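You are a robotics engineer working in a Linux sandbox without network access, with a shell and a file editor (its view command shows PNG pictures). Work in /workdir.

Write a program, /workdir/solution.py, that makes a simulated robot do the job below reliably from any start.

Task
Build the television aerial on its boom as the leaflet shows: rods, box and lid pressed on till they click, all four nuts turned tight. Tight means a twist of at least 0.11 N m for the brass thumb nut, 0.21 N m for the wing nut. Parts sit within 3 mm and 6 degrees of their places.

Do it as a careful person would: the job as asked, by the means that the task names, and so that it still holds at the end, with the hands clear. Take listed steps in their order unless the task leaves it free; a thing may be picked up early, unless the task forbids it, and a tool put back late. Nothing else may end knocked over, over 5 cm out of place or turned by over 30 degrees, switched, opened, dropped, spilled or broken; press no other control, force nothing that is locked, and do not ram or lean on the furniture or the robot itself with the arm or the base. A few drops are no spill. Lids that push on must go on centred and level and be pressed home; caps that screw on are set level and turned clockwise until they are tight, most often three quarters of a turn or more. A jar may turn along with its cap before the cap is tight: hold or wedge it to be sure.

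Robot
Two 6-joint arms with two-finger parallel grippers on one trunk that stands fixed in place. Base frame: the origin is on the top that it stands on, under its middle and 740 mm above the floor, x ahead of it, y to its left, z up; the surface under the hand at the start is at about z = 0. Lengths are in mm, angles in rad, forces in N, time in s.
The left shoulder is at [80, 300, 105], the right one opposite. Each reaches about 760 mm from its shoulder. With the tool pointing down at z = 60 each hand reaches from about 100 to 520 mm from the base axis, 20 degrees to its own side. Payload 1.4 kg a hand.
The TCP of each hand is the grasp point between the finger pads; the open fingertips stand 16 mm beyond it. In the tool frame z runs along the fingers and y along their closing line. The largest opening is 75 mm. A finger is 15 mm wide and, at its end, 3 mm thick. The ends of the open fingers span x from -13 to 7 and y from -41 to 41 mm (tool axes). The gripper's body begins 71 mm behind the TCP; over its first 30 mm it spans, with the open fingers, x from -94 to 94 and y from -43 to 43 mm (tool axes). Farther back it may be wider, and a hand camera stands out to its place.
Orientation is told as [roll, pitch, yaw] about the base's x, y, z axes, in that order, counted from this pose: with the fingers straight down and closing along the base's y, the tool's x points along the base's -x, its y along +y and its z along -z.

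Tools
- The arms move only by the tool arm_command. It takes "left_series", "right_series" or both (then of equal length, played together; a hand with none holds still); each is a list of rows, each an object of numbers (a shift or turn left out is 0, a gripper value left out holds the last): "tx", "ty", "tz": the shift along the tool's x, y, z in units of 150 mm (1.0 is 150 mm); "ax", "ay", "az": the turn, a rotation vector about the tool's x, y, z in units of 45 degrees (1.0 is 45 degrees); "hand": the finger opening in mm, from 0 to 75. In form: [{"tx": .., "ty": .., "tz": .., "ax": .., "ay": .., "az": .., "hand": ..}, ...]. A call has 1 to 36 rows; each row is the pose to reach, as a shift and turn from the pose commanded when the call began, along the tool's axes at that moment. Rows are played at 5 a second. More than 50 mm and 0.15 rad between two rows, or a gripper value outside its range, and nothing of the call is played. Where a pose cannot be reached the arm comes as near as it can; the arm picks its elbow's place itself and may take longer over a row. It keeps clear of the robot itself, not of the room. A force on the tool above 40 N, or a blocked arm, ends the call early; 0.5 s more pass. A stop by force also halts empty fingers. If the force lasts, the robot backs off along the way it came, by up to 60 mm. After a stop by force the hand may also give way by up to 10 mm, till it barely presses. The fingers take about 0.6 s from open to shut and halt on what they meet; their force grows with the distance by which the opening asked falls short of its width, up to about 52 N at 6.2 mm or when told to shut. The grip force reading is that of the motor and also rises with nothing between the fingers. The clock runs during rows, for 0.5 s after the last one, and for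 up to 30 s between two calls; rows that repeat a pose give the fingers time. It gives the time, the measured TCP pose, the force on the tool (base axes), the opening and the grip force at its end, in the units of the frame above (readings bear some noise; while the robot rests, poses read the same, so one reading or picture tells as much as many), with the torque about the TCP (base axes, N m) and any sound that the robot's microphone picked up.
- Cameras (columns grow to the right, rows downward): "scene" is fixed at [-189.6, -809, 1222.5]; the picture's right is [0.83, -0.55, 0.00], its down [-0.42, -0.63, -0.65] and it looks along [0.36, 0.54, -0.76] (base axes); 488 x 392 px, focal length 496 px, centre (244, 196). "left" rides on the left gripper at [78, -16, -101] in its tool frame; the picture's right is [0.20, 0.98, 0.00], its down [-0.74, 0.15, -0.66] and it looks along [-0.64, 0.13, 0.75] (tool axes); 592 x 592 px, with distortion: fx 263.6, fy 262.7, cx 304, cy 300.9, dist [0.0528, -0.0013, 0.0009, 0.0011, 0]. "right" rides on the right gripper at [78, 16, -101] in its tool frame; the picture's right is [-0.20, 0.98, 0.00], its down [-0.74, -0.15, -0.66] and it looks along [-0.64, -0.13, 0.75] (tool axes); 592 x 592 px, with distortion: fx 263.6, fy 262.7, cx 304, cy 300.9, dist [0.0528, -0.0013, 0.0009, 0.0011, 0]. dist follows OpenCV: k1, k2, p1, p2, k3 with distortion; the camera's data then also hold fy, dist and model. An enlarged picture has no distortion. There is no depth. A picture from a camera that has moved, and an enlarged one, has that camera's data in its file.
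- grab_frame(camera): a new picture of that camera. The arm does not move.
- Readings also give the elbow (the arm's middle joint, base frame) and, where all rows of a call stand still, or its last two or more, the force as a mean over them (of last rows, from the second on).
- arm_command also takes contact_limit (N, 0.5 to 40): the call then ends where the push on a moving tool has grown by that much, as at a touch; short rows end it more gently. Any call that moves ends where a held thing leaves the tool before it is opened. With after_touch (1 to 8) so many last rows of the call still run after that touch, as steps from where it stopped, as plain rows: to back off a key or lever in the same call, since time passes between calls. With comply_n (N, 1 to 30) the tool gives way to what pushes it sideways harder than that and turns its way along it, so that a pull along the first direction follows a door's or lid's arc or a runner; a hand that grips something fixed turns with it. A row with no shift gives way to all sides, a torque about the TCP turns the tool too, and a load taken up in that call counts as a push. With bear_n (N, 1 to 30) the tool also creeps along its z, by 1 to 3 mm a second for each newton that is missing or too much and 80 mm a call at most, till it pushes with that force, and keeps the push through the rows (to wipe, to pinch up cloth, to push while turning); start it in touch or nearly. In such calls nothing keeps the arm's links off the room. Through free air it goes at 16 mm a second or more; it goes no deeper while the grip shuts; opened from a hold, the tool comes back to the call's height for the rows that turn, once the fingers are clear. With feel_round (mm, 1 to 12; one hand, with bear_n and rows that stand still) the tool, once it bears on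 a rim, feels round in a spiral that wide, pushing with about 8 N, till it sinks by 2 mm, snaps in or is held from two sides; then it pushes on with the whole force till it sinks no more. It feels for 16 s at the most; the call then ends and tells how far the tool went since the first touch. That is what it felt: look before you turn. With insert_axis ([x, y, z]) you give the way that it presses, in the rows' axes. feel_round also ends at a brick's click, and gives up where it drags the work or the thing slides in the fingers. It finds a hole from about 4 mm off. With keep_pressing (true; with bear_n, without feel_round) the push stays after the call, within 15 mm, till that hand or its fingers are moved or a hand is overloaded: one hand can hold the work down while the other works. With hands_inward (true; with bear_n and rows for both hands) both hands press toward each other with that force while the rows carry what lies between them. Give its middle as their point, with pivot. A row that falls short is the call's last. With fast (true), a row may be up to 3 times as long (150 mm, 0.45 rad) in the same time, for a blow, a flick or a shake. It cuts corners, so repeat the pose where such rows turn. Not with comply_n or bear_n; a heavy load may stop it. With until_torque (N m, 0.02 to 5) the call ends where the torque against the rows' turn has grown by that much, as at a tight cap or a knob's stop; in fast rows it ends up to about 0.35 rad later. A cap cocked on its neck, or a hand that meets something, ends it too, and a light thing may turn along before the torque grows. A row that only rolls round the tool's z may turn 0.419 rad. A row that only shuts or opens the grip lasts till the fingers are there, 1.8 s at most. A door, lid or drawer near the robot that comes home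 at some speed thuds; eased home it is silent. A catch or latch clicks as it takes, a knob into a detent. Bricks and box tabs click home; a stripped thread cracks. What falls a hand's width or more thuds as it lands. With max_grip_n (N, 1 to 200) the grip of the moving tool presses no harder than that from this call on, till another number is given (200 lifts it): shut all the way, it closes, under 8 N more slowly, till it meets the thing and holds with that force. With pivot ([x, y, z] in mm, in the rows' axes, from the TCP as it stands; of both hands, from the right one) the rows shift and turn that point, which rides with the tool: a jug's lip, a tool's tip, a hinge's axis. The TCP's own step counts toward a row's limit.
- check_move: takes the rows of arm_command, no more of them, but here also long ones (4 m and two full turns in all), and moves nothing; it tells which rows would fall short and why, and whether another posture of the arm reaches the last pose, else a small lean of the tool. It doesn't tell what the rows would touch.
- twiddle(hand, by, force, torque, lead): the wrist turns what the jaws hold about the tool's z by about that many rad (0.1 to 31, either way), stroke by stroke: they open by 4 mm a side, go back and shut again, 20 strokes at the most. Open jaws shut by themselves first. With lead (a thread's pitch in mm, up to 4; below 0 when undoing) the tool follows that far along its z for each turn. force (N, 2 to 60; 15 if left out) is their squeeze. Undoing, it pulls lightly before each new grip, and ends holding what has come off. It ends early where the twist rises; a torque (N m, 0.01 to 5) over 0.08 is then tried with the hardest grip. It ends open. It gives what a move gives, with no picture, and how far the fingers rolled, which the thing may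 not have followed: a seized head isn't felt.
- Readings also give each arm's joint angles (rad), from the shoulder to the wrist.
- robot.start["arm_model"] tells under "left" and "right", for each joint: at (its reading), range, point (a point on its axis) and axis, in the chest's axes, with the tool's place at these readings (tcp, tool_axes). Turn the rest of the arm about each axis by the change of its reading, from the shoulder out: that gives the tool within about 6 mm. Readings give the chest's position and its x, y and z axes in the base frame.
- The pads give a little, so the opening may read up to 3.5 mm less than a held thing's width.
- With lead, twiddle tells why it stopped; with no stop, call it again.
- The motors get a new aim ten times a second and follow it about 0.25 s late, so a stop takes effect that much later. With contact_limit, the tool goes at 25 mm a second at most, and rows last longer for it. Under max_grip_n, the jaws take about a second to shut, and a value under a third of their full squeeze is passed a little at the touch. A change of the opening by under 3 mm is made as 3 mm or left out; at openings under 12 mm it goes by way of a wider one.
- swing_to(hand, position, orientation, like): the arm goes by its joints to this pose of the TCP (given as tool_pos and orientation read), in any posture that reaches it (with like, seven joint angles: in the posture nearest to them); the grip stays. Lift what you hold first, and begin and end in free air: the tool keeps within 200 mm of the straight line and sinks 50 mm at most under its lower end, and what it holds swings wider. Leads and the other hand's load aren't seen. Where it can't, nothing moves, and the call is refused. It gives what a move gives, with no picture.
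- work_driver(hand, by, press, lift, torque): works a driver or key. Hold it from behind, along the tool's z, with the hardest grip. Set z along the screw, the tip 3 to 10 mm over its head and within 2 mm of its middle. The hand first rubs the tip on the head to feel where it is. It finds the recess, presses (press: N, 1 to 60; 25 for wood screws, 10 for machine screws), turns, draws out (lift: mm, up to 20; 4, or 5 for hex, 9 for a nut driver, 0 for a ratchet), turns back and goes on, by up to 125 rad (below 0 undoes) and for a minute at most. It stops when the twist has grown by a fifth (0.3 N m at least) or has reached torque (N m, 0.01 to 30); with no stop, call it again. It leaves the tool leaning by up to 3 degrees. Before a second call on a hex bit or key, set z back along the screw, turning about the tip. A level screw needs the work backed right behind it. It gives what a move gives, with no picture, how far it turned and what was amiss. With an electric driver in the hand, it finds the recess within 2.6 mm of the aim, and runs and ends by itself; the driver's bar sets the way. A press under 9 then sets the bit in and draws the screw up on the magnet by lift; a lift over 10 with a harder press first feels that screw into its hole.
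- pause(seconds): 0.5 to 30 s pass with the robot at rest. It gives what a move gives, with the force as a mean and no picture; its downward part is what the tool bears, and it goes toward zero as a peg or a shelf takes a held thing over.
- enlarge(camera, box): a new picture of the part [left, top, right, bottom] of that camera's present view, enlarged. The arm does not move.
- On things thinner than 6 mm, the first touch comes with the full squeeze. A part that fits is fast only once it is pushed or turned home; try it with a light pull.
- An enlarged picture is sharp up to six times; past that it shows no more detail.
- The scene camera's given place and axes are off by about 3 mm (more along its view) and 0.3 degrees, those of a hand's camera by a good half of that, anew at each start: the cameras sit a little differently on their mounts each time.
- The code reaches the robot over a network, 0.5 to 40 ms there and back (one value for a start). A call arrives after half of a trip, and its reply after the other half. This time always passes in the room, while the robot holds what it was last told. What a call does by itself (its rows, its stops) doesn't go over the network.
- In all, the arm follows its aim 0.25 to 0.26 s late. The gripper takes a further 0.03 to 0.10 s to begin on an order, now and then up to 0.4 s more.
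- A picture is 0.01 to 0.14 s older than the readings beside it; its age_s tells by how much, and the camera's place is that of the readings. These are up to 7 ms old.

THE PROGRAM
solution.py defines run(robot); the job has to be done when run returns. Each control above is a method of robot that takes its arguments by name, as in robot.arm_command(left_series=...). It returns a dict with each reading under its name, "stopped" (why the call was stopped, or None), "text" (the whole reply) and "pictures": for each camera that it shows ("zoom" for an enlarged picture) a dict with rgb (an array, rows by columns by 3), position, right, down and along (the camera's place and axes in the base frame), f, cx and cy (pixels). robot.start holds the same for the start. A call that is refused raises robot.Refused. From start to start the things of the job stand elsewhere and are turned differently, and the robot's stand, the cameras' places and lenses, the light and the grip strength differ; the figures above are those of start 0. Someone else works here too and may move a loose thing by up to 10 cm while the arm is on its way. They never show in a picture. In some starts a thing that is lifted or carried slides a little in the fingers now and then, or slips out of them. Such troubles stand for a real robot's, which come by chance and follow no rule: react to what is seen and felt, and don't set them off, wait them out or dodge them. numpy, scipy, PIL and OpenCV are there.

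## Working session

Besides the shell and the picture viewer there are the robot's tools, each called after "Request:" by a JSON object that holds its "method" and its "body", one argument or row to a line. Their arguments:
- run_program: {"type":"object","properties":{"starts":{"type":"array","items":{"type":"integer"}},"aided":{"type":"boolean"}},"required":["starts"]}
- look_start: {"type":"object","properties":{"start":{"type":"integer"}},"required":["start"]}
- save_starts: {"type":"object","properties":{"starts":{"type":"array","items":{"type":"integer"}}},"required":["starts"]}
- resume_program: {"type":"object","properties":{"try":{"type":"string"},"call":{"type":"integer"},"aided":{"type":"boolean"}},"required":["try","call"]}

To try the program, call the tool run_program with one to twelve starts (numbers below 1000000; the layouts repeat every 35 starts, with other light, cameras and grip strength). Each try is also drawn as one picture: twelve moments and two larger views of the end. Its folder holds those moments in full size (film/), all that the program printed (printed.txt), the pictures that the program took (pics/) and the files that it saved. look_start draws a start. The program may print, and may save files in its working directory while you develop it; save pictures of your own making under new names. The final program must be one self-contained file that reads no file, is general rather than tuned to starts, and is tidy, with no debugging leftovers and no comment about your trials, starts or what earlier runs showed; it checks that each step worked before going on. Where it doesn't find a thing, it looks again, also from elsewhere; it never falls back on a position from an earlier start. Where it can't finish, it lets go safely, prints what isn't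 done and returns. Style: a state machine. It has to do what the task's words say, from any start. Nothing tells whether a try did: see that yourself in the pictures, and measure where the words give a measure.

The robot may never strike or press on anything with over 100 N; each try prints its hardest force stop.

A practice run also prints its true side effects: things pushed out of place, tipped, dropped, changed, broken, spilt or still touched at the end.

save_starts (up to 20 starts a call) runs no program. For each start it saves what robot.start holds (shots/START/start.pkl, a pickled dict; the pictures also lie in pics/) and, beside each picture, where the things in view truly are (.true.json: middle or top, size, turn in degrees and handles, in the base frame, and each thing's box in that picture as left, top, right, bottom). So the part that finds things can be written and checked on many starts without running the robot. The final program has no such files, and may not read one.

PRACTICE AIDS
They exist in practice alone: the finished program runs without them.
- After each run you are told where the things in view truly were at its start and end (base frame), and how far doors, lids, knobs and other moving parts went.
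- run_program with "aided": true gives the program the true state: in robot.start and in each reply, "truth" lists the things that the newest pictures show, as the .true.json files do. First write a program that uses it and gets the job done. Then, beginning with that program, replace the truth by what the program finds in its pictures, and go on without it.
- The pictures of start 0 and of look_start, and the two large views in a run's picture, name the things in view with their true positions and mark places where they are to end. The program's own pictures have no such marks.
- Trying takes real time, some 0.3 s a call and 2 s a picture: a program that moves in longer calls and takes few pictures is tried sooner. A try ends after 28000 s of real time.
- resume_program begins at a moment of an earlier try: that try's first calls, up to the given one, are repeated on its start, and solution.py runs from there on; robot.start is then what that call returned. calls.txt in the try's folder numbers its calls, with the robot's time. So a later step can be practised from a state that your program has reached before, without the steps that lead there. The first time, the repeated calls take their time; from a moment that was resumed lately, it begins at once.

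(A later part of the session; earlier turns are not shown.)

```bash
cd /workdir; cat src/z_job.py
```

```text
# ---------------------------------------------------------------------------
# The job, as a state machine
# ---------------------------------------------------------------------------

class Job:
    """Each state is a method that returns the next state, or None at the end."""
    SETBACKS, MOVES, SEARCHES = 10, 24, 9    # allowed for one seat

    def __init__(self, robot):
        self.cell, self.seats = Hands(robot), seats()
        self.seat = self.part = self.planner = self.hold = self.load = self.fitter = self.place = None
        self.aside = False                   # the part is only to be moved out of the way
        self.at_seat = False                 # the part has been brought over its seat
        self.lost = {}                       # for each kind, where a part has gone missing
        self.hideouts = []                   # the places of the parts that may hide it, the likeliest first
        self.setbacks = self.moves = self.searches = 0

    def run(self, state):
        while state:
            try:
                state = state()
            except (Trouble, ValueError) as trouble:    # numpy raises the latter where a fit has no solution
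                print(f"{state.__name__}: {trouble}")
                self.setbacks += 1
                state = self.after_trouble(state)

    def after_trouble(self, state):
        if state == self.finish:
            return self.report if self.setbacks > self.SETBACKS + 6 else self.finish
        if self.setbacks > self.SETBACKS:
            return self.finish
        if state in (self.approach, self.pick, self.push):
            self.cell.failed_holds.append(self.hold.tool)
        if state == self.put_down and self.place is not None:
            self.cell.shunned_places.append(self.place)
        if state in (self.set_up, self.calibrate):
            return self.set_up
        return state if state == self.survey else self.recover

    # Getting to know the room

    def set_up(self):
        self.cell.look_out(swing=(0.0, 0.4, -0.4)[self.setbacks % 3])
        self.cell.confirm_boom()
        return self.calibrate

    def calibrate(self):
        self.cell.calibrate()
        return self.survey

    def survey(self):
        cell = self.cell
        for place in cell.tiles():
            cell.scan(place)
        for part in cell.doubtful()[:8]:
            cell.look_again(part)
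        cell.surveyed = True
        return self.choose

    def search(self):
        """Look for the part that is wanted next: where it is likeliest first, then all over the table."""
        cell, kind = self.cell, self.seat.kind
        cell.sought, self.searches = kind, self.searches + 1
        alike = [part for part in cell.loose() if part.kind.colour == kind.colour and self.searches in (2, 3)]
        looks = [functools.partial(cell.scan, place, (240, 300, 400)) for place in 3 * self.hideouts[:1]]
        looks += [functools.partial(cell.look_again, part) for part in cell.doubtful() + alike]
        for look in looks + [functools.partial(cell.scan, place) for place in cell.tiles()]:
            look()
            if any(part.kind is kind for part in cell.loose()):
                return self.choose
        return self.search if self.searches < 2 else self.uncover if self.searches < self.SEARCHES else self.finish

    def uncover(self):
        """The wanted part may lie behind another or lean on it, so set aside the nearest to where it went missing."""
        cell = self.cell
        lost = self.lost.get(self.seat.kind, cell.boom[:3, 3])
        self.hideouts = self.hideouts or sorted((part.core for part in cell.loose()), key=lambda p: norm(p - lost))
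        while self.hideouts:
            cell.shunned_places = [pose(point) for point in circle(self.hideouts[0], Z, 50, 6)]
            for part in [part for part in cell.loose() if norm(part.core - self.hideouts[0]) < 25]:
                if self.seat_for(part) and self.plan(part, self.seat_for(part)):
                    self.aside = True
                    return self.approach
            del self.hideouts[0]
        return self.search if self.searches < 3 else self.finish

    def look_round(self):
        """Look for a part round the place where it was last known to be."""
        cell, part = self.cell, self.part
        cell.forget(part)
        for offset in ((0, 0, 0), (0, 0, 0), (90, 0, 0), (-90, 0, 0), (0, 100, 0), (0, -100, 0)):
            if cell.missing(part.kind) > 0:
                cell.scan(part.core + offset, (260, 320, 400))
        if cell.missing(part.kind) > 0:
            self.lost.setdefault(part.kind, part.core)
        return self.choose

    # Bringing a part to its seat

    def choose(self):
        cell = self.cell
        waiting = [seat for seat in self.seats if not seat.done]
        self.moves += 1
        if not waiting or self.moves > self.MOVES:
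            return self.finish
        self.seat, self.at_seat = waiting[0], False
        if self.seat.part:
            return self.check_seat
        fitting = [part for part in cell.loose() if part.kind is self.seat.kind]
        if not fitting:
            return self.search
        fitting.sort(key=lambda part: (part is not self.part, part.score < 0.6,
                                       norm(part.core - self.seat.pose(cell.boom)[:3, 3])))
        in_the_way = cell.lying_at(self.seat) if self.moves < self.MOVES / 2 else []
        for part in in_the_way + fitting + cell.neighbours(fitting[0])[:3] * (self.moves > 2):
            seat = self.seat_for(part)
            if seat and self.plan(part, seat):
                self.aside = seat is not self.seat or any(other is not part for other in in_the_way)
                return self.approach
        self.part = fitting[0]
        return self.look_round

    def seat_for(self, part):
        return next((seat for seat in self.seats if seat.kind is part.kind and not seat.done), None)

    def plan(self, part, seat):
        """Find a hold that begins a chain to the seat, or a way to push the part.  Returns whether there is one."""
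        underside = part.kind.underside(part.pose)
        part.pose = shift(0, 0, -underside * (underside < 4.5)) @ part.pose
        self.part, self.planner = part, Planner(self.cell, part, seat)
        cost, self.hold = self.planner.first_hold()
        if cost > 5.5:
            askew = apart(part.pose, part.kind.settled(part.pose))[1] > 0.3
            gain = 0.2 if self.hold or self.moves < 6 and not askew else -0.4
            self.hold = (Pusher(self.cell, part, beneath=False).find(gain) or self.hold
                         or Pusher(self.cell, part, beneath=True).find(gain))
        return self.hold is not None

    def approach(self):
        if self.cell.approach(self.part, self.hold):
            return self.pick if self.hold.grasp else self.push
        return self.choose if self.part in self.cell.parts else self.look_round

    def push(self):
        self.cell.push(self.part, self.hold)
        return self.look_round

    def pick(self):
        self.load = load = self.cell.close_on(self.part, self.hold)
        load.lift(30)
        load.check(load.squared())
        if load.cocked:
            self.cell.failed_holds.append(self.hold.tool)
            return self.put_back
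        self.fitter = Fitter(self.cell, load, self.seat)
        return self.fit if load.grasp.mounts and not self.aside and self.fitter.can_reach() else self.put_down

    def put_down(self):
        load = self.load
        for _ in range(3):
            self.place = self.planner.destination(load.arm, load.G, load.width, load.opening)
            if self.place is not None and self.cell.bring_over(load, self.place):
                self.cell.set_down(load, self.place)
                self.load = None
                return self.choose
            self.planner = Planner(self.cell, self.part, self.planner.seat)
        self.cell.failed_holds.append(self.hold.tool)
        return self.put_back

    def put_back(self):
        self.cell.put_back(self.load)
        self.load = None
        return self.look_round

    def fit(self):
        self.at_seat = True
        self.fitter.hover()
        if not self.fitter.can_reach():
            raise Trouble(f"the {self.part.kind.name} has slid too far in the hand")
        self.fitter.enter()
        return {"rests": self.release, "clicks": self.press, "screws": self.screw}[self.seat.fixing]

    def press(self):
        self.fitter.press()
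        if not self.fitter.clicked:
            raise Trouble(f"the {self.part.kind.name} has not clicked")
        return self.release

    def release(self):
        load, self.load = self.load, None
        self.seat.part, load.part.mounted = load.part, True
        self.cell.let_go(load, 45 * Z)
        return self.check_seat

    def screw(self):
        """Turn tight the nut that is in the hand, or the one that has been left on its stud."""
        seat, load, self.load = self.seat, self.load, None
        seat.part, self.part.held, self.part.mounted = self.part, False, True
        winder = Winder(self.cell, self.fitter.arm, seat)
        if load is None:
            winder.come_down()
        winder.run_down()
        seat.fixed, seat.part.pose = True, winder.nut
        winder.arm.grip(winder.opening)
        winder.arm.withdraw(45 * Z)
        return self.check_seat

    def check_seat(self):
        """See how the part lies on its seat, now that it has been let go."""
        cell, seat, part = self.cell, self.seat, self.part
        place = seat.pose(cell.boom)
        found = cell.find_at_seat(cell.active, seat, part.pose) if seat.part and cell.active else None
        for _ in range(2):
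            if found is None:
                found = cell.find_at_seat(cell.face(place[:3, 3], (190, 240, 300)), seat, part.pose)
        if seat.fixing == "clicks":
            seat.fixed = self.fitter.clicked
        off = carry(np.eye(4) if found is None else found, seat.key) - seat.key
        on_line = found is not None and norm(off[:2]) < 3 and found[2, 2] > math.cos(8 * DEG)
        if seat.fixed or on_line and seat.fixing == "rests" and off[2] < 3:
            turned = on_line and seat.fixing == "screws"
            part.pose = place @ level(found) @ shift(*-level(found)[:3, 3]) if turned else place
            return self.tick_off
        if found is not None:
            part.pose = place @ found
        if on_line and seat.fixing == "screws" and off[2] < seat.entry - 2:
            return self.screw
        seat.part, part.mounted = None, False
        return self.look_round if found is None else self.choose

    def tick_off(self):
        self.seat.part, self.part.mounted, self.seat.done = self.part, True, True
        self.setbacks = self.moves = self.searches = 0
        self.hideouts, self.cell.sought = [], None
        self.cell.failed_holds.clear()
        if all(seat.done for seat in self.seats if seat.kind is self.part.kind):
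            for part in self.cell.loose():
                if part.kind is self.part.kind:
                    part.kind, part.pose, part.score = UNKNOWN, shift(*part.core[:2], 0), 0.0
        return self.choose

    # Setbacks, and the end

    def recover(self):
        """Get the hand into free air, and find out where the part has got to."""
        load, arm = self.load, self.cell.active
        if load and load.part.held:
            arm.grip(0)
            load.part.pose = arm.pose @ inv(load.G)
            if not load.gone:
                return self.recover_load
            load.part.held = False
        self.load = None
        if arm:
            self.cell.back_off(arm)
        if self.part is None or self.seat.done:
            return self.choose
        near_seat = norm((self.part.core - self.seat.pose(self.cell.boom)[:3, 3])[:2]) < 45
        return self.check_seat if self.at_seat and near_seat or self.seat.part else self.look_round

    def recover_load(self):
        load = self.load
        if self.at_seat and self.seat.fixing == "clicks" and self.fitter.clicked:
            return self.release
        load.lift()
        try:
            load.check()
        except Trouble:
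            return self.put_back
        self.at_seat, self.planner = False, Planner(self.cell, self.part, self.planner.seat)
        return self.put_down if self.setbacks < self.SETBACKS - 2 else self.put_back

    def finish(self):
        cell, load, self.load = self.cell, self.load, None
        if load and load.part.held and not load.gone:
            load.lift()
            cell.put_back(load)
        if cell.active:
            cell.back_off(cell.active)
            cell.park()
        return self.report

    def report(self):
        waiting = [seat.kind.name for seat in self.seats if not seat.done]
        print("Not done: " + ", ".join(waiting) if waiting else "The aerial is built.")


def run(robot):
    job = Job(robot)
    job.run(job.set_up)
```

```bash
cd /workdir; cat src/i_grasp.py
```

```text
# ---------------------------------------------------------------------------
# Grasps, and chains of them that bring a part from where it lies to its seat
# ---------------------------------------------------------------------------

SLACK = 7.0                                  # between each open finger and the part
HOVER = 55.0                                 # how far behind a grasp the hand stops to look


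@dataclass(eq=False)
class Grasp:
    pose: np.ndarray        # the tool, in the part's frame
    width: float
    cost: float             # 0 for a sure grasp
    mounts: bool = False    # whether the part can be put in its seat with it
    skew: float = 45.0      # degrees: from how far askew the fingers square the part as they shut


def closing_axes(axis, angle):
    """Tool axes that close along this axis, pointing down (or along y) and then turned about it."""
    way = rot(axis * angle * DEG) @ (Y if axis[2] else -Z)
    return np.array([cross(axis, way), axis, way]).T


def pinches(axis, width, spot, beyond, angles, cost=0.0, mounts=False, skew=45.0):
    """Grasps whose fingertips reach so far beyond a spot, from these directions (degrees)."""
    return [Grasp(pose(spot, closing_axes(axis, angle)) @ shift(0, 0, beyond - TIP), width,
                  cost + mounts * abs(angle) / 60, mounts, skew) for angle in angles]


def scoops(rest, axis, width, spot, tilts, cost=0.0):
    """Grasps of a spot that lies so low that the fingertips have to go right down to the table."""
    grasps, tips = [], fingers(width).points
    for sign, tilt in itertools.product((1, -1), tilts):
        R = closing_axes(unit(sign * (rest[:3, :3] @ axis) * (1, 1, 0)), tilt)
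        heights = tips @ R[2]
        foot = np.average(tips @ R.T, 0, np.exp(heights.min() - heights))
        grasps.append(Grasp(inv(rest) @ pose((*(carry(rest, spot) - foot)[:2], 0.3 - heights.min()), R), width, cost))
    return grasps


def span(kind, G, margin=0.5):
    """How far to either side of the tool the part reaches, where the fingers pass."""
    x, y, z = carry(inv(G), kind.fine_skin).T
    between = y[(z < TIP + margin) & (x < 5.7 + margin) & (x > 0.9 * (z - TIP) - 5.1 - margin)]
    return np.abs(between).max(initial=0)


def rod_grasps(half):
    around = np.arange(0, 360, 15)
    grasps = pinches(Y, 16, (0, 0, 8), 3, (-30, -20, -10, 0, 10, 20, 30), mounts=True)
    grasps += pinches(Y, 16, (0, 0, 8), 4, (-45, 45), 0.3)
    grasps += pinches(X, 24, (0, 0, 4.6), -3.7, [s * a for s in (1, -1) for a in (38, 43, 48, 53, 128, 135, 142)],
                      0.2, skew=30)
    for s in (1, -1):
        grasps += pinches(X * s, 24, (0, 0, 15.5), 3, around[4:9], 0.4, skew=30)
        grasps += pinches(X * s, 24, (0, 0, -5.5), 3, around[16:21], 0.4, skew=30)
        for axis, x in itertools.product((Y, Z), (26, half - 16)):
            grasps += pinches(axis, 6, (s * x, 0, 5), 4, [a for a in around if abs(math.cos(a * DEG)) > 0.65],
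                              0.5 + x / 100)
    return grasps


def grasp_table():
    upright, tilted, around = (-30, -20, -10, 0, 10, 20, 30), (-48, -40, 40, 48), np.arange(0, 360, 15)
    table = {
        ROD: rod_grasps(64), REFLECTOR: rod_grasps(115),
        BLOCK: pinches(X, 18, (0, 0, 7), 4, upright, mounts=True) + pinches(X, 18, (0, 0, 7), 3, (150, 180, 210), 0.3)
        + [g for y in (26, -26) for axis, width in ((X, 20), (Z, 22))
           for g in pinches(axis, width, (0, y, 11), 5, (*around, -50, 50), 0.5)]
        + [g for y in (26, -26) for g in pinches(X, 20, (0, y, 16), 4, (-52, -48, 48, 52), 0.8)]
        + pinches(Y, 72, (0, 0, 11), 4, around, 2),
        STRAP: pinches(X, 18, (0, 0, 14), 6, upright, mounts=True) + pinches(X, 18, (0, 0, 14), 5, tilted, 0.2)
        + pinches(X, 18, (0, 0, 12), 2, (150, 180, 210), 0.3) + pinches(Y, 72, (0, 0, 2), 4, around, 2),
        WING_NUT: pinches(X, 30, (0, 0, 17.5), 3.5, (0,), mounts=True) + pinches(X, 30, (0, 0, 17.5), 4, around, 0.3)
        + [g for rest in WING_NUT.rests[1:]
           for g in scoops(rest, X, 30, (0, 0, 17.5), (-47, -44, -30, -15, 0, 15, 30, 36, 38), 0.3)],
        BASE: pinches(Y, 35.6, (0, 0, 7), 1.3, (-8, 0, 8), mounts=True) + pinches(Y, 43, (0, 0, 1.5), 5, around, 0.5)
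        + pinches(X, 47.8, (0, 0, 17), 3, around, 1) + pinches(X, 23.6, (0, 0, -7), 3, around, 1),
        DIPOLE: [g for s in (1, -1) for g in pinches(Y * s, 13.8, (0, 0, 22), 5, upright, mounts=True)
                 + pinches(Y * s, 13.8, (0, 0, 22), 5, tilted, 0.3) + pinches(X * s, 23.6, (0, 0, 23), 5, around, 0.5)
                 + pinches(X * s, 23.6, (0, 0, 4), 3, around, 0.8)],
        BOARD: pinches(Y, 14.4, (0, 0, 7), 2.5, (-20, -10, 0, 10, 20), mounts=True)
        + pinches(Y, 14.4, (0, 0, 8), 2, (-48, -40, -30, 30, 40, 48), 0.4)
        + pinches(X, 12, (0, 0, 8), 2, upright + tilted, 0.4)
        + pinches(X, 58, (0, 0, 1), 4, around, 1) + pinches(Y, 22, (0, 0, 1), 4, around, 1),
        THUMB_NUT: pinches(X, 14, (0, 0, 17), 6.5, (0,), mounts=True)
        + pinches(X, 14, (0, 0, 9), 3, (*around, -40, 40), 0.3),
        LID: pinches(Y, 43, (0, 0, 30), 2.5, (0,), mounts=True) + pinches(Y, 43, (0, 0, 20), 5, around, 0.3)
        + pinches(Z, 35, (0, 0, 17.5), -8, around, 0.5)}
    return {kind: [g for g in grasps if 0 < span(kind, g.pose) < g.width / 2 + 0.6] for kind, grasps in table.items()}


GRASPS = grasp_table()


def mounting_arms(cell, seat):
    """The arms that may fill a seat.  For a nut: those that can make a whole stroke, or the one that comes nearest."""
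    if seat.fixing != "screws":
        return cell.arms
    grasp = next(grasp for grasp in GRASPS[seat.kind] if grasp.mounts)
    tools = np.array([seat.pose(cell.boom) @ shift(0, 0, seat.stop) @ turn(Z, yaw * DEG) @ grasp.pose
                      for yaw in range(0, 360, 15)])
    margins = [margin[np.abs(arm.roll(q)) < 1.5].min() for arm in cell.arms for q, margin in [arm.solve(tools)]]
    return [arm for arm, margin in zip(cell.arms, margins) if margin >= min(0.04, max(margins))]


def opening_for(width):
    return min(75, round(width + 2 * SLACK))


def awkwardness(margin):
    """The cost of a posture with this margin to the joints' ends."""
    return np.where(margin > 0.004, np.clip(1 - margin / 0.15, 0, 1) ** 2, np.inf)


def from_above(T, rise=30.0, back=HOVER):
    """The poses that a hand passes as it comes to T along itself, and leaves upward."""
    return np.array([T, T @ shift(0, 0, -15), T @ shift(0, 0, -back), shift(0, 0, rise) @ T])


def from_the_side(T):
    """The poses that a hand passes as it comes to T and leaves it along itself."""
    return np.array([T @ shift(0, 0, -back) for back in (0, 8, 16, 28, 40, HOVER)])


def access_cost(around, poses, opening):
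    """How awkward it is to take the open hand through these poses, with the camera's view free at the first."""
    if poses.shape[1] > 200:
        return np.concatenate([access_cost(around, half, opening) for half in np.array_split(poses, 2, axis=1)])
    q, margin = around.arm.solve(poses)
    cost = awkwardness(margin.min(0))
    able = np.isfinite(cost)
    tips = around.tight.clearance(hand_points(opening)[0], poses[:, able]).min(0)
    bulk = around.bulk_clearance(q[:, able], poses[:, able], opening).min(0)
    blind = around.tight.clearance(np.linspace((70, 0, -102), (8, 0, -4), 14), poses[0, able]) < 0
    cost[able] += np.where((tips > 0) & (bulk > 3), np.clip(1 - bulk / 14, 0, 1) ** 2 + blind, np.inf)
    return cost


def setting_down(kind, rest, G, width, lenient=False):
    """The pose in which a part that is held so can be let go to settle at a rest, and the risk of that.

    It is tilted about the closing line if the hand would meet the table otherwise; leniently, also raised a little."""
    tips, body = hand_points(opening_for(width))
    rock = (kind.rock if rest is kind.rests[0] else 0.001) + 3.1 * DEG * lenient
    axis, tilts = (rest @ G)[:3, 1], sorted(np.arange(-45, 46, 3) * DEG, key=abs)
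    least, most = -kind.leeway(rest, -axis) - 3.1 * DEG * lenient, kind.leeway(rest, axis) + 3.1 * DEG * lenient
    for bold, drop, tilt in itertools.product((False, True), (0, 1.5, 3.5) if lenient else (0,), tilts):
        if (abs(tilt) > rock and least < tilt < most) if bold else abs(tilt) <= rock:
            P = turn(axis, tilt) @ rest
            P[2, 3] += drop - kind.underside(P)
            if carry(P @ G, tips)[:, 2].min() > 0 and carry(P @ G, body)[:, 2].min() > 5:
                return P, 2 * (abs(tilt) + 0.1 * drop + bold)
    return None, 0.0


@functools.lru_cache(None)
def hands_at_rests(kind):
    """For each rest: the grasps that clear the table, as their numbers, tool poses and the risks of letting go."""
    table = []
    for rest in kind.steady_rests:
        rows = []
        for (i, grasp), twin in itertools.product(enumerate(GRASPS[kind]), kind.twins[::1 + len(kind.twins) // 8]):
            P, risk = setting_down(kind, rest, twin @ grasp.pose, grasp.width)
            if P is not None:
                rows.append((i, P @ twin @ grasp.pose, risk))
        table.append([np.array(column) for column in zip(*rows)])
    return table


@dataclass
class Hold:
    """One way to put a hand round a part."""
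    arm: Arm
    grasp: Grasp            # None for shut fingers that push the part
    tool: np.ndarray
    opening: int
    cost: float
    way: np.ndarray = None  # along which they push it
    off: np.ndarray = None  # along which they come and go

    @property
    def hover(self):
        """Where the hand stops to look."""
        return self.tool @ shift(0, 0, -HOVER) if self.grasp else pose(self.off) @ self.tool @ shift(0, 0, -20)

    def follow(self, part, P):
        """The part has been found at a new pose: move the hold with it, but not into the table."""
        part.pose, self.tool = P, P @ inv(part.pose) @ self.tool
        floor = np.clip(part.kind.underside(P), -3 * self.arm.height_doubt, 3)
        self.tool[2, 3] += max(0.0, floor + 0.3 - carry(self.tool, hand_points(self.opening)[0])[:, 2].min())


class Planner:
    """Finds the cheapest chain of grasps from where a part lies to its seat, setting it down between them.

    A table of costs has a column for each arm and grasp.  The costs at the places for setting down
    are first guessed from the arms' reach, and worked out in full where a chain makes use of them."""
    REGRASP = 1.2
    SKEWS = [(yaw, side) for yaw in (0, 15, -15, 30, -30, 42, -42) for side in (0, 10, -10)]

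    def __init__(self, cell, part, seat):
        self.cell, self.part, self.kind, self.seat = cell, part, part.kind, seat
        self.grasps = GRASPS[part.kind]
        self.around = [cell.obstacles(arm, part) for arm in cell.arms]
        self.own = np.tile([grasp.cost for grasp in self.grasps], 2)
        last = self.holds(seat.pose(cell.boom), [grasp.mounts for grasp in self.grasps], self.SKEWS[:1],
                          functools.partial(from_above, rise=seat.entry + 8, back=20))
        self.last = self.row({column: hold for column, hold in last.items() if hold.arm in mounting_arms(cell, seat)})
        self.places, self.checked = [], set()
        self.put = self.take = np.zeros((0, len(self.own)))

    def row(self, holds):
        return np.array([holds[column].cost if column in holds else np.inf for column in range(len(self.own))])

    def best_holds(self, numbers, tools, widths, costs, access=from_above):
        """Of these tool poses, the best for each arm and grasp."""
        holds, openings = {}, np.array([opening_for(width) for width in widths])
        costs = costs + self.cell.mistrust(tools)
        for (k, around), opening in itertools.product(enumerate(self.around), np.unique(openings).tolist()):
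            chosen = np.flatnonzero(openings == opening)
            stretch = np.maximum(np.linalg.norm(tools[chosen, :2, 3] - around.arm.base[:2], axis=1) - 510, 0) / 70
            for j, cost in zip(chosen, access_cost(around, access(tools[chosen]), opening) + costs[chosen] + stretch):
                column = k * len(self.grasps) + numbers[j]
                if cost < (holds[column].cost if column in holds else np.inf):
                    holds[column] = Hold(around.arm, self.grasps[numbers[j]], tools[j], opening, cost)
        return holds

    def holds(self, P, allowed, skews, access=from_above):
        """The holds of the part at a pose.  A hand that comes askew squares the part as it shuts."""
        options = []
        for i, twin in itertools.product(np.flatnonzero(allowed), self.kind.twins):
            grasp = self.grasps[i]
            T = P @ twin @ grasp.pose
            pinch, level_way = carry(T, (0, 0, TIP - 4)), unit(cross(T[:3, 1], Z))
            for yaw, side in [skew for skew in skews if abs(skew[0]) <= grasp.skew and T[2, 2] < -0.5]:
                tool = pose(pinch, rot(Z * yaw * DEG) @ rot(level_way * side * DEG)) @ pose(-pinch) @ T
                options.append((i, tool, abs(yaw) / 25 + abs(side) / 12))
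        if not options:
            return {}
        numbers, tools, costs = (np.array(column) for column in zip(*options))
        able = np.max([around.arm.solve(tools)[1] for around in self.around], axis=0) > 0
        able &= (tools[:, 2, :3] @ hand_points(20)[1].T).min(1) + tools[:, 2, 3] > 0
        widths = np.array([max(self.grasps[i].width, 2 * span(self.kind, inv(P) @ T) if cost and ok else 0)
                           for i, T, cost, ok in zip(numbers, tools, costs, able)])
        able &= (widths < 58) | (costs == 0)
        widths = np.where(costs > 0, 4 * np.ceil(widths / 4), widths)
        return self.best_holds(numbers[able], tools[able], widths[able], costs[able], access)

    def free_spots(self):
        """Roomy spots of the table, within easy reach."""
        heights = self.around[0].tight
        room = cv2.distanceTransform((heights.cells[::5, ::5] == 0).astype(np.uint8), cv2.DIST_L2, 3) * 5
        xy = np.stack(np.mgrid[:room.shape[0], :room.shape[1]], -1) * 5 + heights.CORNER
        reach = np.min([np.abs(np.linalg.norm(xy - arm.base[:2], axis=2) - 290) for arm in self.cell.arms], axis=0)
        (near, _), (right, left) = WORK_AREA
        x, y = np.moveaxis(xy - self.cell.boom[:2, 3], -1, 0)
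        room = np.minimum(room, np.maximum(np.abs(x) - np.where(np.abs(y - 130) < 80, 130, 80), np.abs(y) - 300))
        merit = np.minimum(room, 80) * (reach < 125) * (x > near + 50) * (y > right + 50) * (y < left - 50) - reach / 8
        for place in self.cell.shunned_places:
            merit[np.linalg.norm(xy - place[:2, 3], axis=2) < 60] = 0
        spots = []
        while len(spots) < 12 and merit.max() > 20:
            spots.append(xy.reshape(-1, 2)[np.argmax(merit)])
            merit[np.linalg.norm(xy - spots[-1], axis=2) < 75] = 0
        return spots

    def add_places(self):
        """Add poses for setting the part down, with hopeful costs."""
        frames = [shift(*spot, 0) @ turn(Z, yaw * DEG) for spot in self.free_spots() for yaw in range(0, 360, 30)]
        for number, (rest, columns) in enumerate(zip(self.kind.rests, hands_at_rests(self.kind))):
            fits = [F for F in frames if self.around[0].loose.clearance(self.kind.skin, F @ rest) > -0.5]
            if not (columns and fits):
                continue
            numbers, tools, risks = columns
            T = np.array(fits)[:, None] @ tools
            put, take = np.full((2, len(fits), len(self.own)), np.inf)
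            for k, around in enumerate(self.around):
                costs = awkwardness(around.arm.solve(T @ shift(0, 0, -HOVER / 2))[1])
                for j, column in enumerate(k * len(self.grasps) + numbers):
                    put[:, column] = np.minimum(put[:, column], costs[:, j] + risks[j])
                    take[:, column] = np.minimum(take[:, column], costs[:, j] + (np.inf if risks[j] else 0))
            ends = np.array([self.part.core, self.seat.pose(self.cell.boom)[:3, 3]])
            self.places += [(F, number, np.linalg.norm(ends - F[:3, 3], axis=1).sum() / 1500) for F in fits]
            self.put, self.take = np.r_[self.put, put], np.r_[self.take, take]

    def check(self, index):
        """Work out the costs at one place in full."""
        frame, number, _ = self.places[index]
        numbers, tools, risks = hands_at_rests(self.kind)[number]
        widths = np.array([self.grasps[i].width for i in numbers])
        self.put[index] = self.row(self.best_holds(numbers, frame @ tools, widths, risks))
        self.take[index] = np.where(np.isfinite(self.take[index]), self.put[index], np.inf)
        self.checked.add(index)

    def values(self):
        """The cost of the rest of the chain: from each hold, and from each place."""
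        held, fixed = self.last, self.REGRASP + np.array([place[2] for place in self.places])
        for _ in range(4):
            lying = fixed + (self.take + self.own + held).min(1)
            held = np.minimum(self.last, (self.put + lying[:, None]).min(0, initial=np.inf))
        return held, lying

    def chain(self, first):
        """The cheapest chain that begins with these costs: its cost, its first column, and its places."""
        while True:
            held, lying = self.values()
            column = start = np.argmin(first + held)
            cost, places = first[start] + held[start], []
            while np.isfinite(cost) and held[column] < self.last[column] and len(places) < 5:
                places.append(np.argmin(self.put[:, column] + lying))
                column = np.argmin(self.take[places[-1]] + self.own + held)
            if self.checked.issuperset(places):
                return cost, start, places
            for index in set(places) - self.checked:
                self.check(index)

    def first_hold(self):
        """The cost of the chain, and the hold to begin it with, or None if there is no chain."""
        best = (math.inf, None)
        for skews, enough in ((self.SKEWS[:1], self.REGRASP), (self.SKEWS[:1], 4.4), (self.SKEWS, math.inf)):
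            if enough > self.REGRASP and not self.places:
                self.add_places()
            holds = self.holds(self.part.pose, np.ones(len(self.grasps)), skews)
            cost, column, _ = self.chain(self.row(holds) + self.own)
            if cost < best[0]:
                best = cost, holds[column]
            if best[0] < enough:
                break
        return best

    def destination(self, arm, G, width, opening):
        """Where best to set down the part, which is held so: the part's pose there, or None."""
        if not self.places:
            self.add_places()
        around = self.around[self.cell.arms.index(arm)]
        frames, numbers = np.array([place[0] for place in self.places]), np.array([place[1] for place in self.places])
        costs, poses = np.full(len(frames), np.inf), frames.copy()
        for (number, rest), twin in itertools.product(enumerate(self.kind.steady_rests), self.kind.twins):
            P, risk = setting_down(self.kind, rest, twin @ G, width, True)
            if P is not None:
                chosen = np.flatnonzero(numbers == number)
                tools = frames[chosen] @ P @ twin @ G
                cost = access_cost(around, from_above(tools), opening) + risk
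                better = chosen[cost < costs[chosen]]
                poses[better], costs[chosen] = frames[better] @ P @ twin, np.minimum(costs[chosen], cost)
        while True:
            total = costs + self.values()[1]
            best = np.argmin(total)
            if best in self.checked or total[best] == np.inf:
                return poses[best] if total[best] < np.inf else None
            self.check(best)


class Pusher:
    """Finds where the shut fingers can stand beside a part, to push it to a handier spot.

    They come from above, or else from the side and under what covers the part."""

    def __init__(self, cell, part, beneath):
        self.cell, self.part, self.beneath, self.dice = cell, part, beneath, np.random.default_rng(len(cell.looks))
        self.balance, self.skin = carry(part.pose, part.kind.balance) * (1, 1, 0), carry(part.pose, part.kind.skin)
        self.access = from_the_side if beneath else from_above
        self.around = [cell.obstacles(arm, part, Hollows if beneath else Heights) for arm in cell.arms]
        self.crowd = cell.obstacles(cell.arms[0], part).loose
        self.body, self.wide_body = (Heights(solids_of(part.kind.shape, part.pose), margin) for margin in (1, 5))
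        self.tips = hand_points(0)[0][hand_points(0)[0][:, 2] > -25]

    def badness(self, way):
        """Of the spot that this way leads to: for being far, near, back between the shoulders, or crowded."""
        spot = self.balance + way
        far = min(norm(spot - arm.base) for arm in self.cell.arms)
        rings = np.vstack([circle(spot, Z, self.part.kind.spread + r) for r in (3, 16, 35)])
        crowded = np.mean(self.crowd.above(rings) < 0)
        return (max(far - 450, 200 - far, 0) + 2 * max(110 - spot[0], 0)) / 60 + 4 * crowded

    def ways(self, gain):
        """The free ways that lead to spots which are handier by this gain."""
        ways = [length * rot(Z * angle * DEG) @ X for angle in range(0, 360, 15) for length in (35, 60, 90)]
        heights, shadow = self.around[0].tight, self.skin * (1, 1, 0)
        return [way for way in ways if self.badness(way) < self.badness(0) - gain
                and heights.above(shadow + np.linspace(15 * unit(way), way, 8)[:, None]).min() >= 0]

    def scattered(self, arm, count=3000):
        """Tool poses, drawn at random, with the fingertips near the part."""
        swing, lean, roll = self.dice.uniform((-1, 0, -1.9), (1, 1.1, 1.9), (count, 3)).T
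        heading = math.atan2(*(self.balance - arm.base)[1::-1])
        T = np.tile(np.eye(4), (count, 1, 1))
        T[:, :3, :3] = turns_about(2, heading + swing) @ turns_about(1, -lean) @ turns_about(2, roll) @ DOWN
        T[:, :3, 3] = self.dice.choice(self.skin, count) + self.dice.normal(0, 9, (count, 3)) - TIP * T[:, :3, 2]
        return T

    def varied(self, tool, count=400):
        """Tool poses, drawn at random, that differ a little from this one."""
        return np.array([nudge(tool, d) for d in self.dice.normal(0, (5, 5, 0, 0.06, 0.06, 0.06), (count, 6))])

    def stands(self, around, T):
        """Those of the poses at which the fingertips can be set down beside the part; and their costs."""
        T[:, 2, 3] -= self.wide_body.clearance(self.tips, T) - 0.5
        costs = access_cost(around, self.access(T), 0) + np.arccos(-T[:, 2, 2]) / 2 + self.cell.mistrust(T)
        T, costs = T[costs < np.inf], costs[costs < np.inf]
        free = self.wide_body.clearance(self.tips, self.access(T)).min(0) >= (0 if self.beneath else -np.inf)
        return T[free], costs[free]

    def depth(self, T, way):
        """How far below its top the fingers catch the part."""
        return -self.body.clearance(self.tips, pose(18 * unit(way)) @ T)

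    def slip_cost(self, T, way):
        """The risk that the part does not follow: least where the fingers catch it low, in line with its middle."""
        ends, depth = T[:, :3, 3] + TIP * T[:, :3, 2], self.depth(T, way)
        aside = np.abs((ends - self.balance) @ cross(Z, unit(way))) / (3 + 0.5 * self.part.kind.spread)
        return np.where(depth > 0.5, 6 / np.maximum(depth, 4) + np.maximum(5 - depth, 0), np.inf) + aside

    def improve(self, best, around, tools, ways):
        """The best hold for pushing, of the one so far and those at these poses."""
        T, costs = self.stands(around, tools)
        for way in ways if len(T) else ():
            totals = costs + self.slip_cost(T, way) + self.badness(way)
            few = [i for i in np.argsort(totals)[:12] if totals[i] < (best.cost if best else np.inf)]
            passed = np.concatenate([self.access(pose(share * way) @ T[few]) for share in (0.25, 0.5, 0.75, 1)])
            for i, cost in zip(few, access_cost(around, passed, 0)):
                if totals[i] + cost < (best.cost if best else np.inf):
                    off = -35 * T[i, :3, 2] if self.beneath else max(25, self.skin[:, 2].max() + 8) * Z
                    best = Hold(around.arm, None, T[i], 0, totals[i] + cost, way, off)
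        return best

    def find(self, gain):
        """The best hold for pushing, or None.  As long as it is a poor one, the poses next to it are tried as well."""
        best, ways = None, self.ways(gain)
        for draws, around in itertools.product(range(25), self.around):
            if not ways or best and best.cost < 4 and draws > 2:
                break
            best = self.improve(best, around, self.scattered(around.arm), ways)
            if best and best.cost > 4 and best.arm is around.arm:
                best = self.improve(best, around, self.varied(best.tool), ways)
        return best if best and self.depth(best.tool, best.way) > 4 else None
```

```bash
cd /workdir; cat src/k_mount.py; cat src/j_hands.py
```

```text
# ---------------------------------------------------------------------------
# Bringing a held part onto its seat
# ---------------------------------------------------------------------------

FIRST_ROLL = -1.75                           # rad: the wrist's roll when it begins to turn a nut


class Search:
    """How likely the way in lies at each offset from where the pictures show it."""
    GRID = np.stack(np.mgrid[-3:3.1:0.25, -3:3.1:0.25], -1).reshape(-1, 2)
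    CATCH = 0.9                              # mm by which a part may miss, and still go in

    def __init__(self):
        self.odds = (1 + (self.GRID ** 2).sum(1) / 2) ** -2.5

    def catches(self, across, axes=(1, 1)):
        return 0.85 / (1 + (np.linalg.norm((self.GRID - across) * axes, axis=-1) / self.CATCH) ** 6)

    def best(self):
        return self.GRID[np.argmax(self.catches(self.GRID[:, None]) @ self.odds)]

    def missed(self, across, axes=(1, 1)):
        self.odds = self.odds * (1 - self.catches(across, axes))


class Fitter:
    """Is guided by pictures of both the part and what it goes on.  boom is the boom's pose as this arm meets it."""

    def __init__(self, cell, load, seat):
        self.cell, self.load, self.arm, self.seat, self.boom = cell, load, load.arm, seat, cell.boom
        self.twin, self.clicks_before = np.eye(4), self.arm.clicks
        self.landed = None                   # the offset at which the part has last been stopped

    def can_reach(self):
        """Choose which way round the part goes on.  Returns whether the hand can take it there, held as it is."""
        seat, twins = self.seat, self.load.kind.twins
        if seat.fixing == "screws":
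            twins = [turn(Z, yaw * DEG) for yaw in range(0, 360, 5)]
        lowest = 0.0 if seat.fixing == "clicks" else 2.5
        tools = np.array([seat.pose(self.cell.boom) @ shift(0, 0, lowest) @ twin @ self.load.G for twin in twins])
        costs = access_cost(self.cell.obstacles(self.arm), from_above(tools, seat.entry + 5, 20), self.load.opening)
        if seat.fixing == "screws":
            costs += 5 * np.abs(self.arm.roll(self.arm.solve(tools)[0]) - FIRST_ROLL)
        self.twin = twins[np.argmin(costs)]
        return np.isfinite(costs.min()) and self.arm in mounting_arms(self.cell, seat)

    def tool_at(self, height):
        """The tool's pose with the part so high above its seat."""
        return self.seat.pose(self.boom) @ shift(0, 0, height) @ self.twin @ self.load.G

    def offset(self):
        """The nudge of the part's key point from its place, along the boom's axes."""
        key = shift(*self.seat.key)
        return gap(key, inv(self.seat.pose(self.boom)) @ self.arm.pose @ inv(self.load.G) @ inv(self.twin) @ key)

    @property
    def height(self):
        return self.offset()[2]

    @property
    def clicked(self):
        return self.arm.clicks > self.clicks_before

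    def slopes(self):
        """How the offset changes with each joint."""
        key = carry(self.load.part.pose @ inv(self.twin), self.seat.key)
        to_boom = np.kron(np.eye(2), self.boom[:3, :3].T)
        return to_boom @ lever(key - self.arm.pose[:3, 3]) @ self.arm.jacobian(self.arm.q)

    def find_boom(self, view, doubt, guide=None):
        hidden_by = [(self.load.kind.shape, self.load.part.pose), self.load.hand()]
        found = self.cell.find_boom_at(self.seat, view, self.boom, doubt, hidden_by, guide)
        self.boom = self.boom if found is None else found
        return found is not None

    def look_close(self, doubt_mm=1.2):
        seat = np.clip(self.load.kind.skin, (-42, -42, -15), (42, 42, 0))
        if self.load.kind in (BASE, REFLECTOR, ROD):
            seat = np.r_[seat, [(0, -50, 0), (0, 42, 0)]]
        view = self.arm.look(np.r_[self.load.close_up(), carry(self.seat.pose(self.boom), seat)], 1.1)
        if not self.load.examine(view, [self.load.G], 0.6, 1.0):
            self.load.check()
        on_base = self.load.kind in (DIPOLE, BOARD, THUMB_NUT)
        if doubt_mm > 2 or not on_base:
            self.find_boom(view, trust((doubt_mm, doubt_mm, 0.1), 0.1))
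        if on_base:
            self.find_boom(view, trust((1.0, 1.0, 0.1), 0.1), BASE)

    def hover(self):
        """Carry the part to above its seat, and look at both."""
        points = carry(self.seat.pose(self.boom), self.load.kind.skin)
        clear = 8 - self.cell.obstacles(self.arm).loose.above(points).min()
        self.load.carry_to(self.tool_at(max(self.seat.entry + 14, clear)))
        self.load.check()
        if not any(self.find_boom(self.arm.look(), trust(mm, 0.6)) for mm in (2.0, 5.0)):
            raise Trouble("the boom does not show under the hand")

    def steer(self, across, height):
        """Move the key point by the fewest joints: the wrist's for the side, the shoulder's for the height."""
        off, J = self.offset(), self.slopes()
        miss = np.r_[np.subtract(across, off[:2]), height - off[2], -off[5]]
        miss[2:] *= np.abs(miss[2:]) > (1.2, 0.009 if self.seat.fixing != "screws" else np.inf)
        joints = [3, 4] + [1] * bool(miss[2]) + [5] * bool(miss[3])
        rows = [0, 1] + [2] * bool(miss[2]) + [5] * bool(miss[3])
        steps = np.zeros(6)
        steps[joints] = np.linalg.solve(J[np.ix_(rows, joints)], miss[np.minimum(rows, 3)])
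        self.load.moved(self.arm.inch(steps))
        return np.abs(steps).max() > JUMP / 2

    def shoulder_step(self, height):
        """The shoulder alone raises or lowers the part nearly on its line."""
        return np.eye(6)[1] * (height - self.height) / self.slopes()[2, 1]

    def line_up(self, across):
        """Hold the part just above its entry, so that it will come down this far beside the middle."""
        entry = self.seat.entry
        for doubt_mm in (2.5, 1.2, 1.2, 1.2, 1.2):
            self.look_close(doubt_mm)
            off, drift = self.offset(), self.slopes()[:2, 1] / self.slopes()[2, 1]
            if norm(off[3:5]) > 0.06:
                self.load.move(self.tool_at(entry + 3.5), step_mm=4, step_rad=0.03)
                continue
            close = norm(off[:2] - (off[2] - entry) * drift - across) < 0.45 and off[2] > entry
            square = abs(off[5]) < 0.015 or self.seat.fixing == "screws"
            if close and square or not self.steer(across + 2.5 * drift, entry + 2.5):
                return

    def caught(self, height):
        """Whether the part has been stopped above this height, and stays there when the hand feels for the way in."""
        def too_high():
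            self.look_close()
            return self.height > height and not self.clicked

        if not too_high():
            return False
        self.landed = self.offset()
        self.arm.feel_round()
        self.load.moved(None)
        return too_high()

    def enter(self):
        """Get the part onto its studs or into its hole, and down to its stop.

        A picture tells depth worst.  Where the part stays on the entry's rim, its height is known from that touch."""
        entry, stop, lifted, search = self.seat.entry, self.seat.stop, 0.0, Search()
        for _ in range(8):
            self.load.move(self.tool_at(entry + 3), step_mm=3, step_rad=0.03)
            self.line_up(search.best())
            self.load.moved(self.arm.follow(self.arm.q + np.outer((0.5, 1), self.shoulder_step(entry - 5.5))))
            if self.caught(entry - 2.8):
                lift = np.clip(lifted + self.landed[2] + 0.4 - entry, -2, 2) - lifted
                sight = carry(self.arm.pose, self.arm.mount[:3, 3]) - self.seat.pose(self.boom)[:3, 3] - entry * Z
                self.boom, lifted = pose(sight * lift / sight[2]) @ self.boom, lifted + lift
                search.missed(self.landed[:2] - (sight * lift / sight[2])[:2])
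                continue
            if self.height > stop + 1 and not self.clicked:
                self.load.move(self.tool_at(stop - 2), step_mm=3)
            if not self.caught(stop + 2.8):
                return
            search.missed(self.landed[:2], (0, 1) if self.seat.fixing == "clicks" else (1, 1))
        raise Trouble(f"the {self.load.kind.name} does not go on")

    def press(self):
        """Press the part home.  The lid takes the base home as well, should that have popped out meanwhile."""
        wanted = self.clicks_before + 1
        if self.load.kind is LID:
            wanted = max(wanted, 2 - sum(arm.clicks for arm in self.cell.arms if arm is not self.arm))
        if self.arm.clicks < wanted:
            self.arm.press(self.tool_at(self.height), wanted)


# ---------------------------------------------------------------------------
# Taking parts up, setting them down and pushing them
# ---------------------------------------------------------------------------

GRIP = 30.0                                  # N


class Load:
    """A part in a hand.  G is the tool's pose in the part's frame."""

    def __init__(self, cell, part, hold):
        self.cell, self.part, self.kind, self.arm, self.grasp = cell, part, part.kind, hold.arm, hold.grasp
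        self.opening, self.G = hold.opening, inv(part.pose) @ hold.arm.pose
        self.origin, self.width = hold.arm.pose, hold.arm.opening + 1

    @property
    def points(self):
        return carry(inv(self.G), self.kind.skin)

    @property
    def gone(self):
        return self.arm.opening < min(2.0, self.width - 2)

    def hand(self):
        return gripper(round(self.arm.opening + 1)), self.arm.pose

    def moved(self, stopped):
        self.part.pose = self.arm.pose @ inv(self.G)
        if stopped or self.gone:
            raise Trouble(f"a move with the {self.kind.name} was stopped: {stopped or 'it is gone'}")

    def move(self, T, **options):
        self.moved(self.arm.glide(T, **options))

    def lift(self, least=0.0):
        """Raise the part straight up, until it is above whatever is under it."""
        rise = max(least, 10 - self.cell.obstacles(self.arm).tight.clearance(self.points, self.arm.pose))
        if rise > 0:
            self.moved(self.arm.withdraw(min(rise, 70) * Z))

    def carry_to(self, T):
        q, margin = self.arm.solve(T)
        if margin < 0:
            raise NoWay("a pose is out of reach")
        self.cell.travel(self.arm, q, self.points)
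        self.moved(None)

    def squared(self):
        """G, with the gripped faces flat on the pads and midway between them."""
        own = min((inv(twin @ self.grasp.pose) @ self.G for twin in self.kind.twins),
                  key=lambda M: norm(rotvec(M[:3, :3])))
        pinch = (0, 0, TIP - 4)
        M = pose(pinch) @ turn(unit(cross(Y, own[1, :3])), angle_between(Y, own[1, :3])) @ pose(np.negative(pinch))
        return self.G @ M @ shift(0, -(own @ M)[1, 3], 0)

    @property
    def cocked(self):
        """Whether the fingers hold the part by its corners."""
        return apart(self.G, self.squared())[1] > 4.5 * DEG and self.width > self.grasp.width + 3

    def examine(self, view, starts, slide_mm, turn_deg):
        """Find how the part sits in the hand.  Returns whether it shows there."""
        axes = self.arm.pose[:3, :3]
        doubt = np.linalg.inv(trust((slide_mm, 0.6, slide_mm), (2, turn_deg, 2), axes))
        fits = []
        for G in starts:
            expected = self.arm.pose @ inv(G)
            about = lever(expected[:3, 3] - carry(self.arm.pose, (0, 0, TIP - 4)))
            fits.append(seek(self.kind.shape, expected, view, about @ doubt @ about.T, [self.hand()], 300))
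        found = max(fits, key=lambda f: f.score)
        if found.score > 0.5:
            self.part.pose, self.G = found.pose, inv(found.pose) @ self.arm.pose
        return found.score > 0.5

    def check(self, *guesses):
        """Look how the part sits in the hand: it may have slid or swung there."""
        if self.examine(self.arm.look(self.close_up(), 1.3), [*guesses, self.G], 2.0, 5.0):
            return
        pinch = shift(0, 0, TIP - 4)
        swings = [self.squared() @ pinch @ turn(Y, angle * DEG) @ inv(pinch)
                  for angle in (0, 15, -15, 32, -32, 55, -55)]
        if not self.examine(self.arm.look(self.close_up(), 1.7), swings, 4.0, 8.0):
            raise Trouble(f"the {self.kind.name} does not show in the hand")

    def close_up(self):
        """Points round what the camera needs to see of the part."""
        points = self.points[np.linalg.norm(self.points - (0, 0, TIP), axis=1) < 55]
        return carry(self.arm.pose, points)


class Hands(Cell):
    def approach(self, part, hold):
        """Bring the hand near a part and look.  Returns whether the part still lies as it did."""
        arm, before = hold.arm, part.pose
        self.travel(arm, arm.solve(hold.hover)[0], hand=hold.opening)
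        view = arm.look()
        found = refind(part, view, self.blockers(arm), self.floor(part.core))
        if found.score > 0.55:
            hold.follow(part, found.pose)
        else:
            self.forget(part)
        self.notice(arm, view, without=part)
        moved, reachable = gap(before, part.pose), arm.solve(hold.tool)[1] > -0.01
        if part not in self.parts or not reachable:
            self.failed_holds.append(hold.tool)
        return part in self.parts and reachable and norm(moved[:2]) < 8 and norm(moved[3:]) < 0.2

    def close_on(self, part, hold):
        """Go the last way to a part and shut the fingers on it.  Returns the load."""
        arm = hold.arm
        stopped = arm.glide(hold.tool @ shift(0, 0, -14), step_mm=20)
        near = carry(part.pose, part.kind.skin)
        view = arm.look(near[np.linalg.norm(near - hold.tool[:3, 3], axis=1) < 60], 1.35)
        about = lever(part.pose[:3, 3] - hold.tool[:3, 3])
        doubt = about @ np.linalg.inv(trust(2, (0.6, 0.6, 2))) @ about.T
        found = seek(part.kind.shape, part.pose, view, doubt, self.blockers(arm))
        if found.score > 0.6:
            hold.follow(part, found.pose)
        elif found.score < 0.3 and found.seen > 60:
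            raise Trouble(f"the {part.kind.name} is no longer under the hand")
        goal = shift(0, 0, -0.3 * arm.height_doubt) @ hold.tool
        stopped = stopped or arm.glide(goal, step_mm=5)
        arm.settle(goal)
        if stopped or apart(arm.pose, goal)[0] > 3.5 + arm.height_doubt:
            raise Trouble(f"the fingers met something at the {part.kind.name}")
        arm.grip(0, max_grip_n=GRIP)
        load = Load(self, part, hold)
        if not hold.grasp.width - 4 < load.width < 2 * span(part.kind, load.G, 3) + 3:
            raise Trouble(f"the fingers did not shut on the {part.kind.name}")
        part.held = True
        return load

    def bring_over(self, load, P):
        """Carry the load to above a place.  Returns whether the place is still free, and the part sits as it did."""
        arm, before = load.arm, load.G
        load.carry_to(shift(0, 0, 30) @ P @ load.G)
        load.check()
        self.notice(arm, arm.look())
        distance, angle = apart(before, load.G)
        return distance < 3 and angle < 0.1 and self.obstacles(arm).tight.clearance(load.kind.skin, P) > -0.5

    def set_down(self, load, P):
        arm, T = load.arm, P @ load.G
        near = shift(0, 0, 8) @ T
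        way = np.r_[line_between(arm.pose, near, 15), line_between(near, shift(0, 0, -1) @ T, 3)]
        load.moved(arm.follow(arm.solve(way)[0]))
        self.let_go(load, -HOVER * T[:3, 2])
        load.part.pose = load.kind.settled(P)

    def put_back(self, load):
        """Lower the load where it was taken up until it touches, however it sits in the hand."""
        arm = load.arm
        if apart(arm.pose, load.origin)[0] > 45:
            load.carry_to(shift(0, 0, 35) @ load.origin)
        arm.glide(shift(0, 0, 1.5) @ load.origin, step_mm=4, contact_limit=14)
        load.part.pose = arm.pose @ inv(load.G)
        self.let_go(load, -HOVER * arm.pose[:3, 2])

    def let_go(self, load, way):
        load.arm.grip(max(load.opening, min(load.arm.opening + 8, 75)))
        load.part.held = False
        load.arm.withdraw(way)

    def back_off(self, arm):
        """Open the fingers a little and draw the hand out, along itself or upward."""
        if arm.hand == 0:
            arm.grip(min(arm.opening + 14, 75))
        for way in (-35 * arm.pose[:3, 2], 35 * Z, 20 * Z):
            if self.obstacles(arm).far_clearance(arm.q, arm.pose, arm.opening) < 20:
                arm.withdraw(way)

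    def push(self, part, hold):
        """Set the shut fingers down beside a part, and move them along, bearing down lightly."""
        for way, force in ((hold.off, 0), (0 * Z, 0), (0 * Z, 2), (hold.way, 2)):
            if hold.arm.glide(pose(way) @ hold.tool, step_mm=6, push=-force * Z):
                raise Trouble(f"the fingers met something as they pushed the {part.kind.name}")
        part.pose = pose(hold.way) @ part.pose
        hold.arm.withdraw(1.3 * hold.off - 4 * unit(hold.way))

    def find_boom_at(self, seat, view, boom, doubt, hidden_by, guide=None):
        """The boom's pose as it shows round a seat, or None.  It is told by all that is on it, or by one part."""
        shape, others = self.assembly(seat.part)
        place = np.eye(4)
        if guide:
            others = [part for part in self.parts if part.mounted and part.kind is not guide]
            shape = guide.shape
            place = next(inv(self.boom) @ part.pose for part in self.parts if part.mounted and part.kind is guide)
            hidden_by = hidden_by + [(BOOM, boom)]
        hidden_by = hidden_by + [(part.kind.shape, boom @ inv(self.boom) @ part.pose) for part in others]
        about = lever((boom @ place - seat.pose(boom))[:3, 3])
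        found = seek(shape, boom @ place, view, about @ np.linalg.inv(doubt) @ about.T, hidden_by)
        return found.pose @ inv(place) if found.score > 0.45 else None

    def find_at_seat(self, arm, seat, T):
        """Look for a part on its seat or on the way to it, where it was last known to have the pose T.

        Returns its pose in the seat's frame, or None."""
        kind, place = seat.kind, seat.pose(self.boom)
        view = arm.look(carry(place, slab((-55, 55), (-60, 60), 10)), 1.0)
        blockers = self.blockers(arm, seat.part)
        boom = self.find_boom_at(seat, view, self.boom, trust(2.5, 0.6), [blockers[0], (kind.shape, place)])
        place = place if boom is None else seat.pose(boom)
        yaw = math.atan2(*(inv(place) @ T)[1::-1, 0])
        yaws = (yaw + np.array([0, 30, -30, 60, -60, 90]) * DEG if kind is WING_NUT else [0.0])
        seated, on_its_way = ((0,), trust(1.2, (2, 2, 6))), ((seat.stop + 3, seat.entry, seat.entry / 2), trust(3, 6))
        for heights, doubt in (seated, on_its_way):
            starts = [place @ shift(0, 0, height) @ turn(Z, a) for height in heights for a in yaws]
            fits = [seek(kind.shape, start, view, np.linalg.inv(doubt), blockers, 250) for start in starts]
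            found = max(fits, key=lambda f: f.score)
            if found.score > 0.55:
                return inv(place) @ found.pose
        return None


def refind(part, view, blockers, floor):
    """Fit a part that has been seen before and may lie a little off.  A rod looks much alike from all its sides."""
    def best_near(T):
        slid = slide(kind.shape, [T], view, 6 + 1.5 * view.height_doubt, blockers)
        starts = [T] + slid + [kind.dropped(T, view, floor) for T in slid]
        return max((fit_lying(kind, T, view, blockers, floor, 3.0, 300, 0.62) for T in starts),
                   key=lambda found: found.score)

    kind = part.kind
    first = best_near(part.pose)
    if first.score > 0.72 or kind not in (ROD, REFLECTOR):
        return first
    rolled = [first.pose @ pose(kind.core) @ turn(X, angle * DEG) @ pose(-kind.core) for angle in (90, 180, 270)]
    others = [best_near(kind.dropped(T, view, floor)) for T in rolled]
    return max([first] + [found for found in others if found.score > max(first.score + 0.08, 0.7)],
               key=lambda found: found.score)
```

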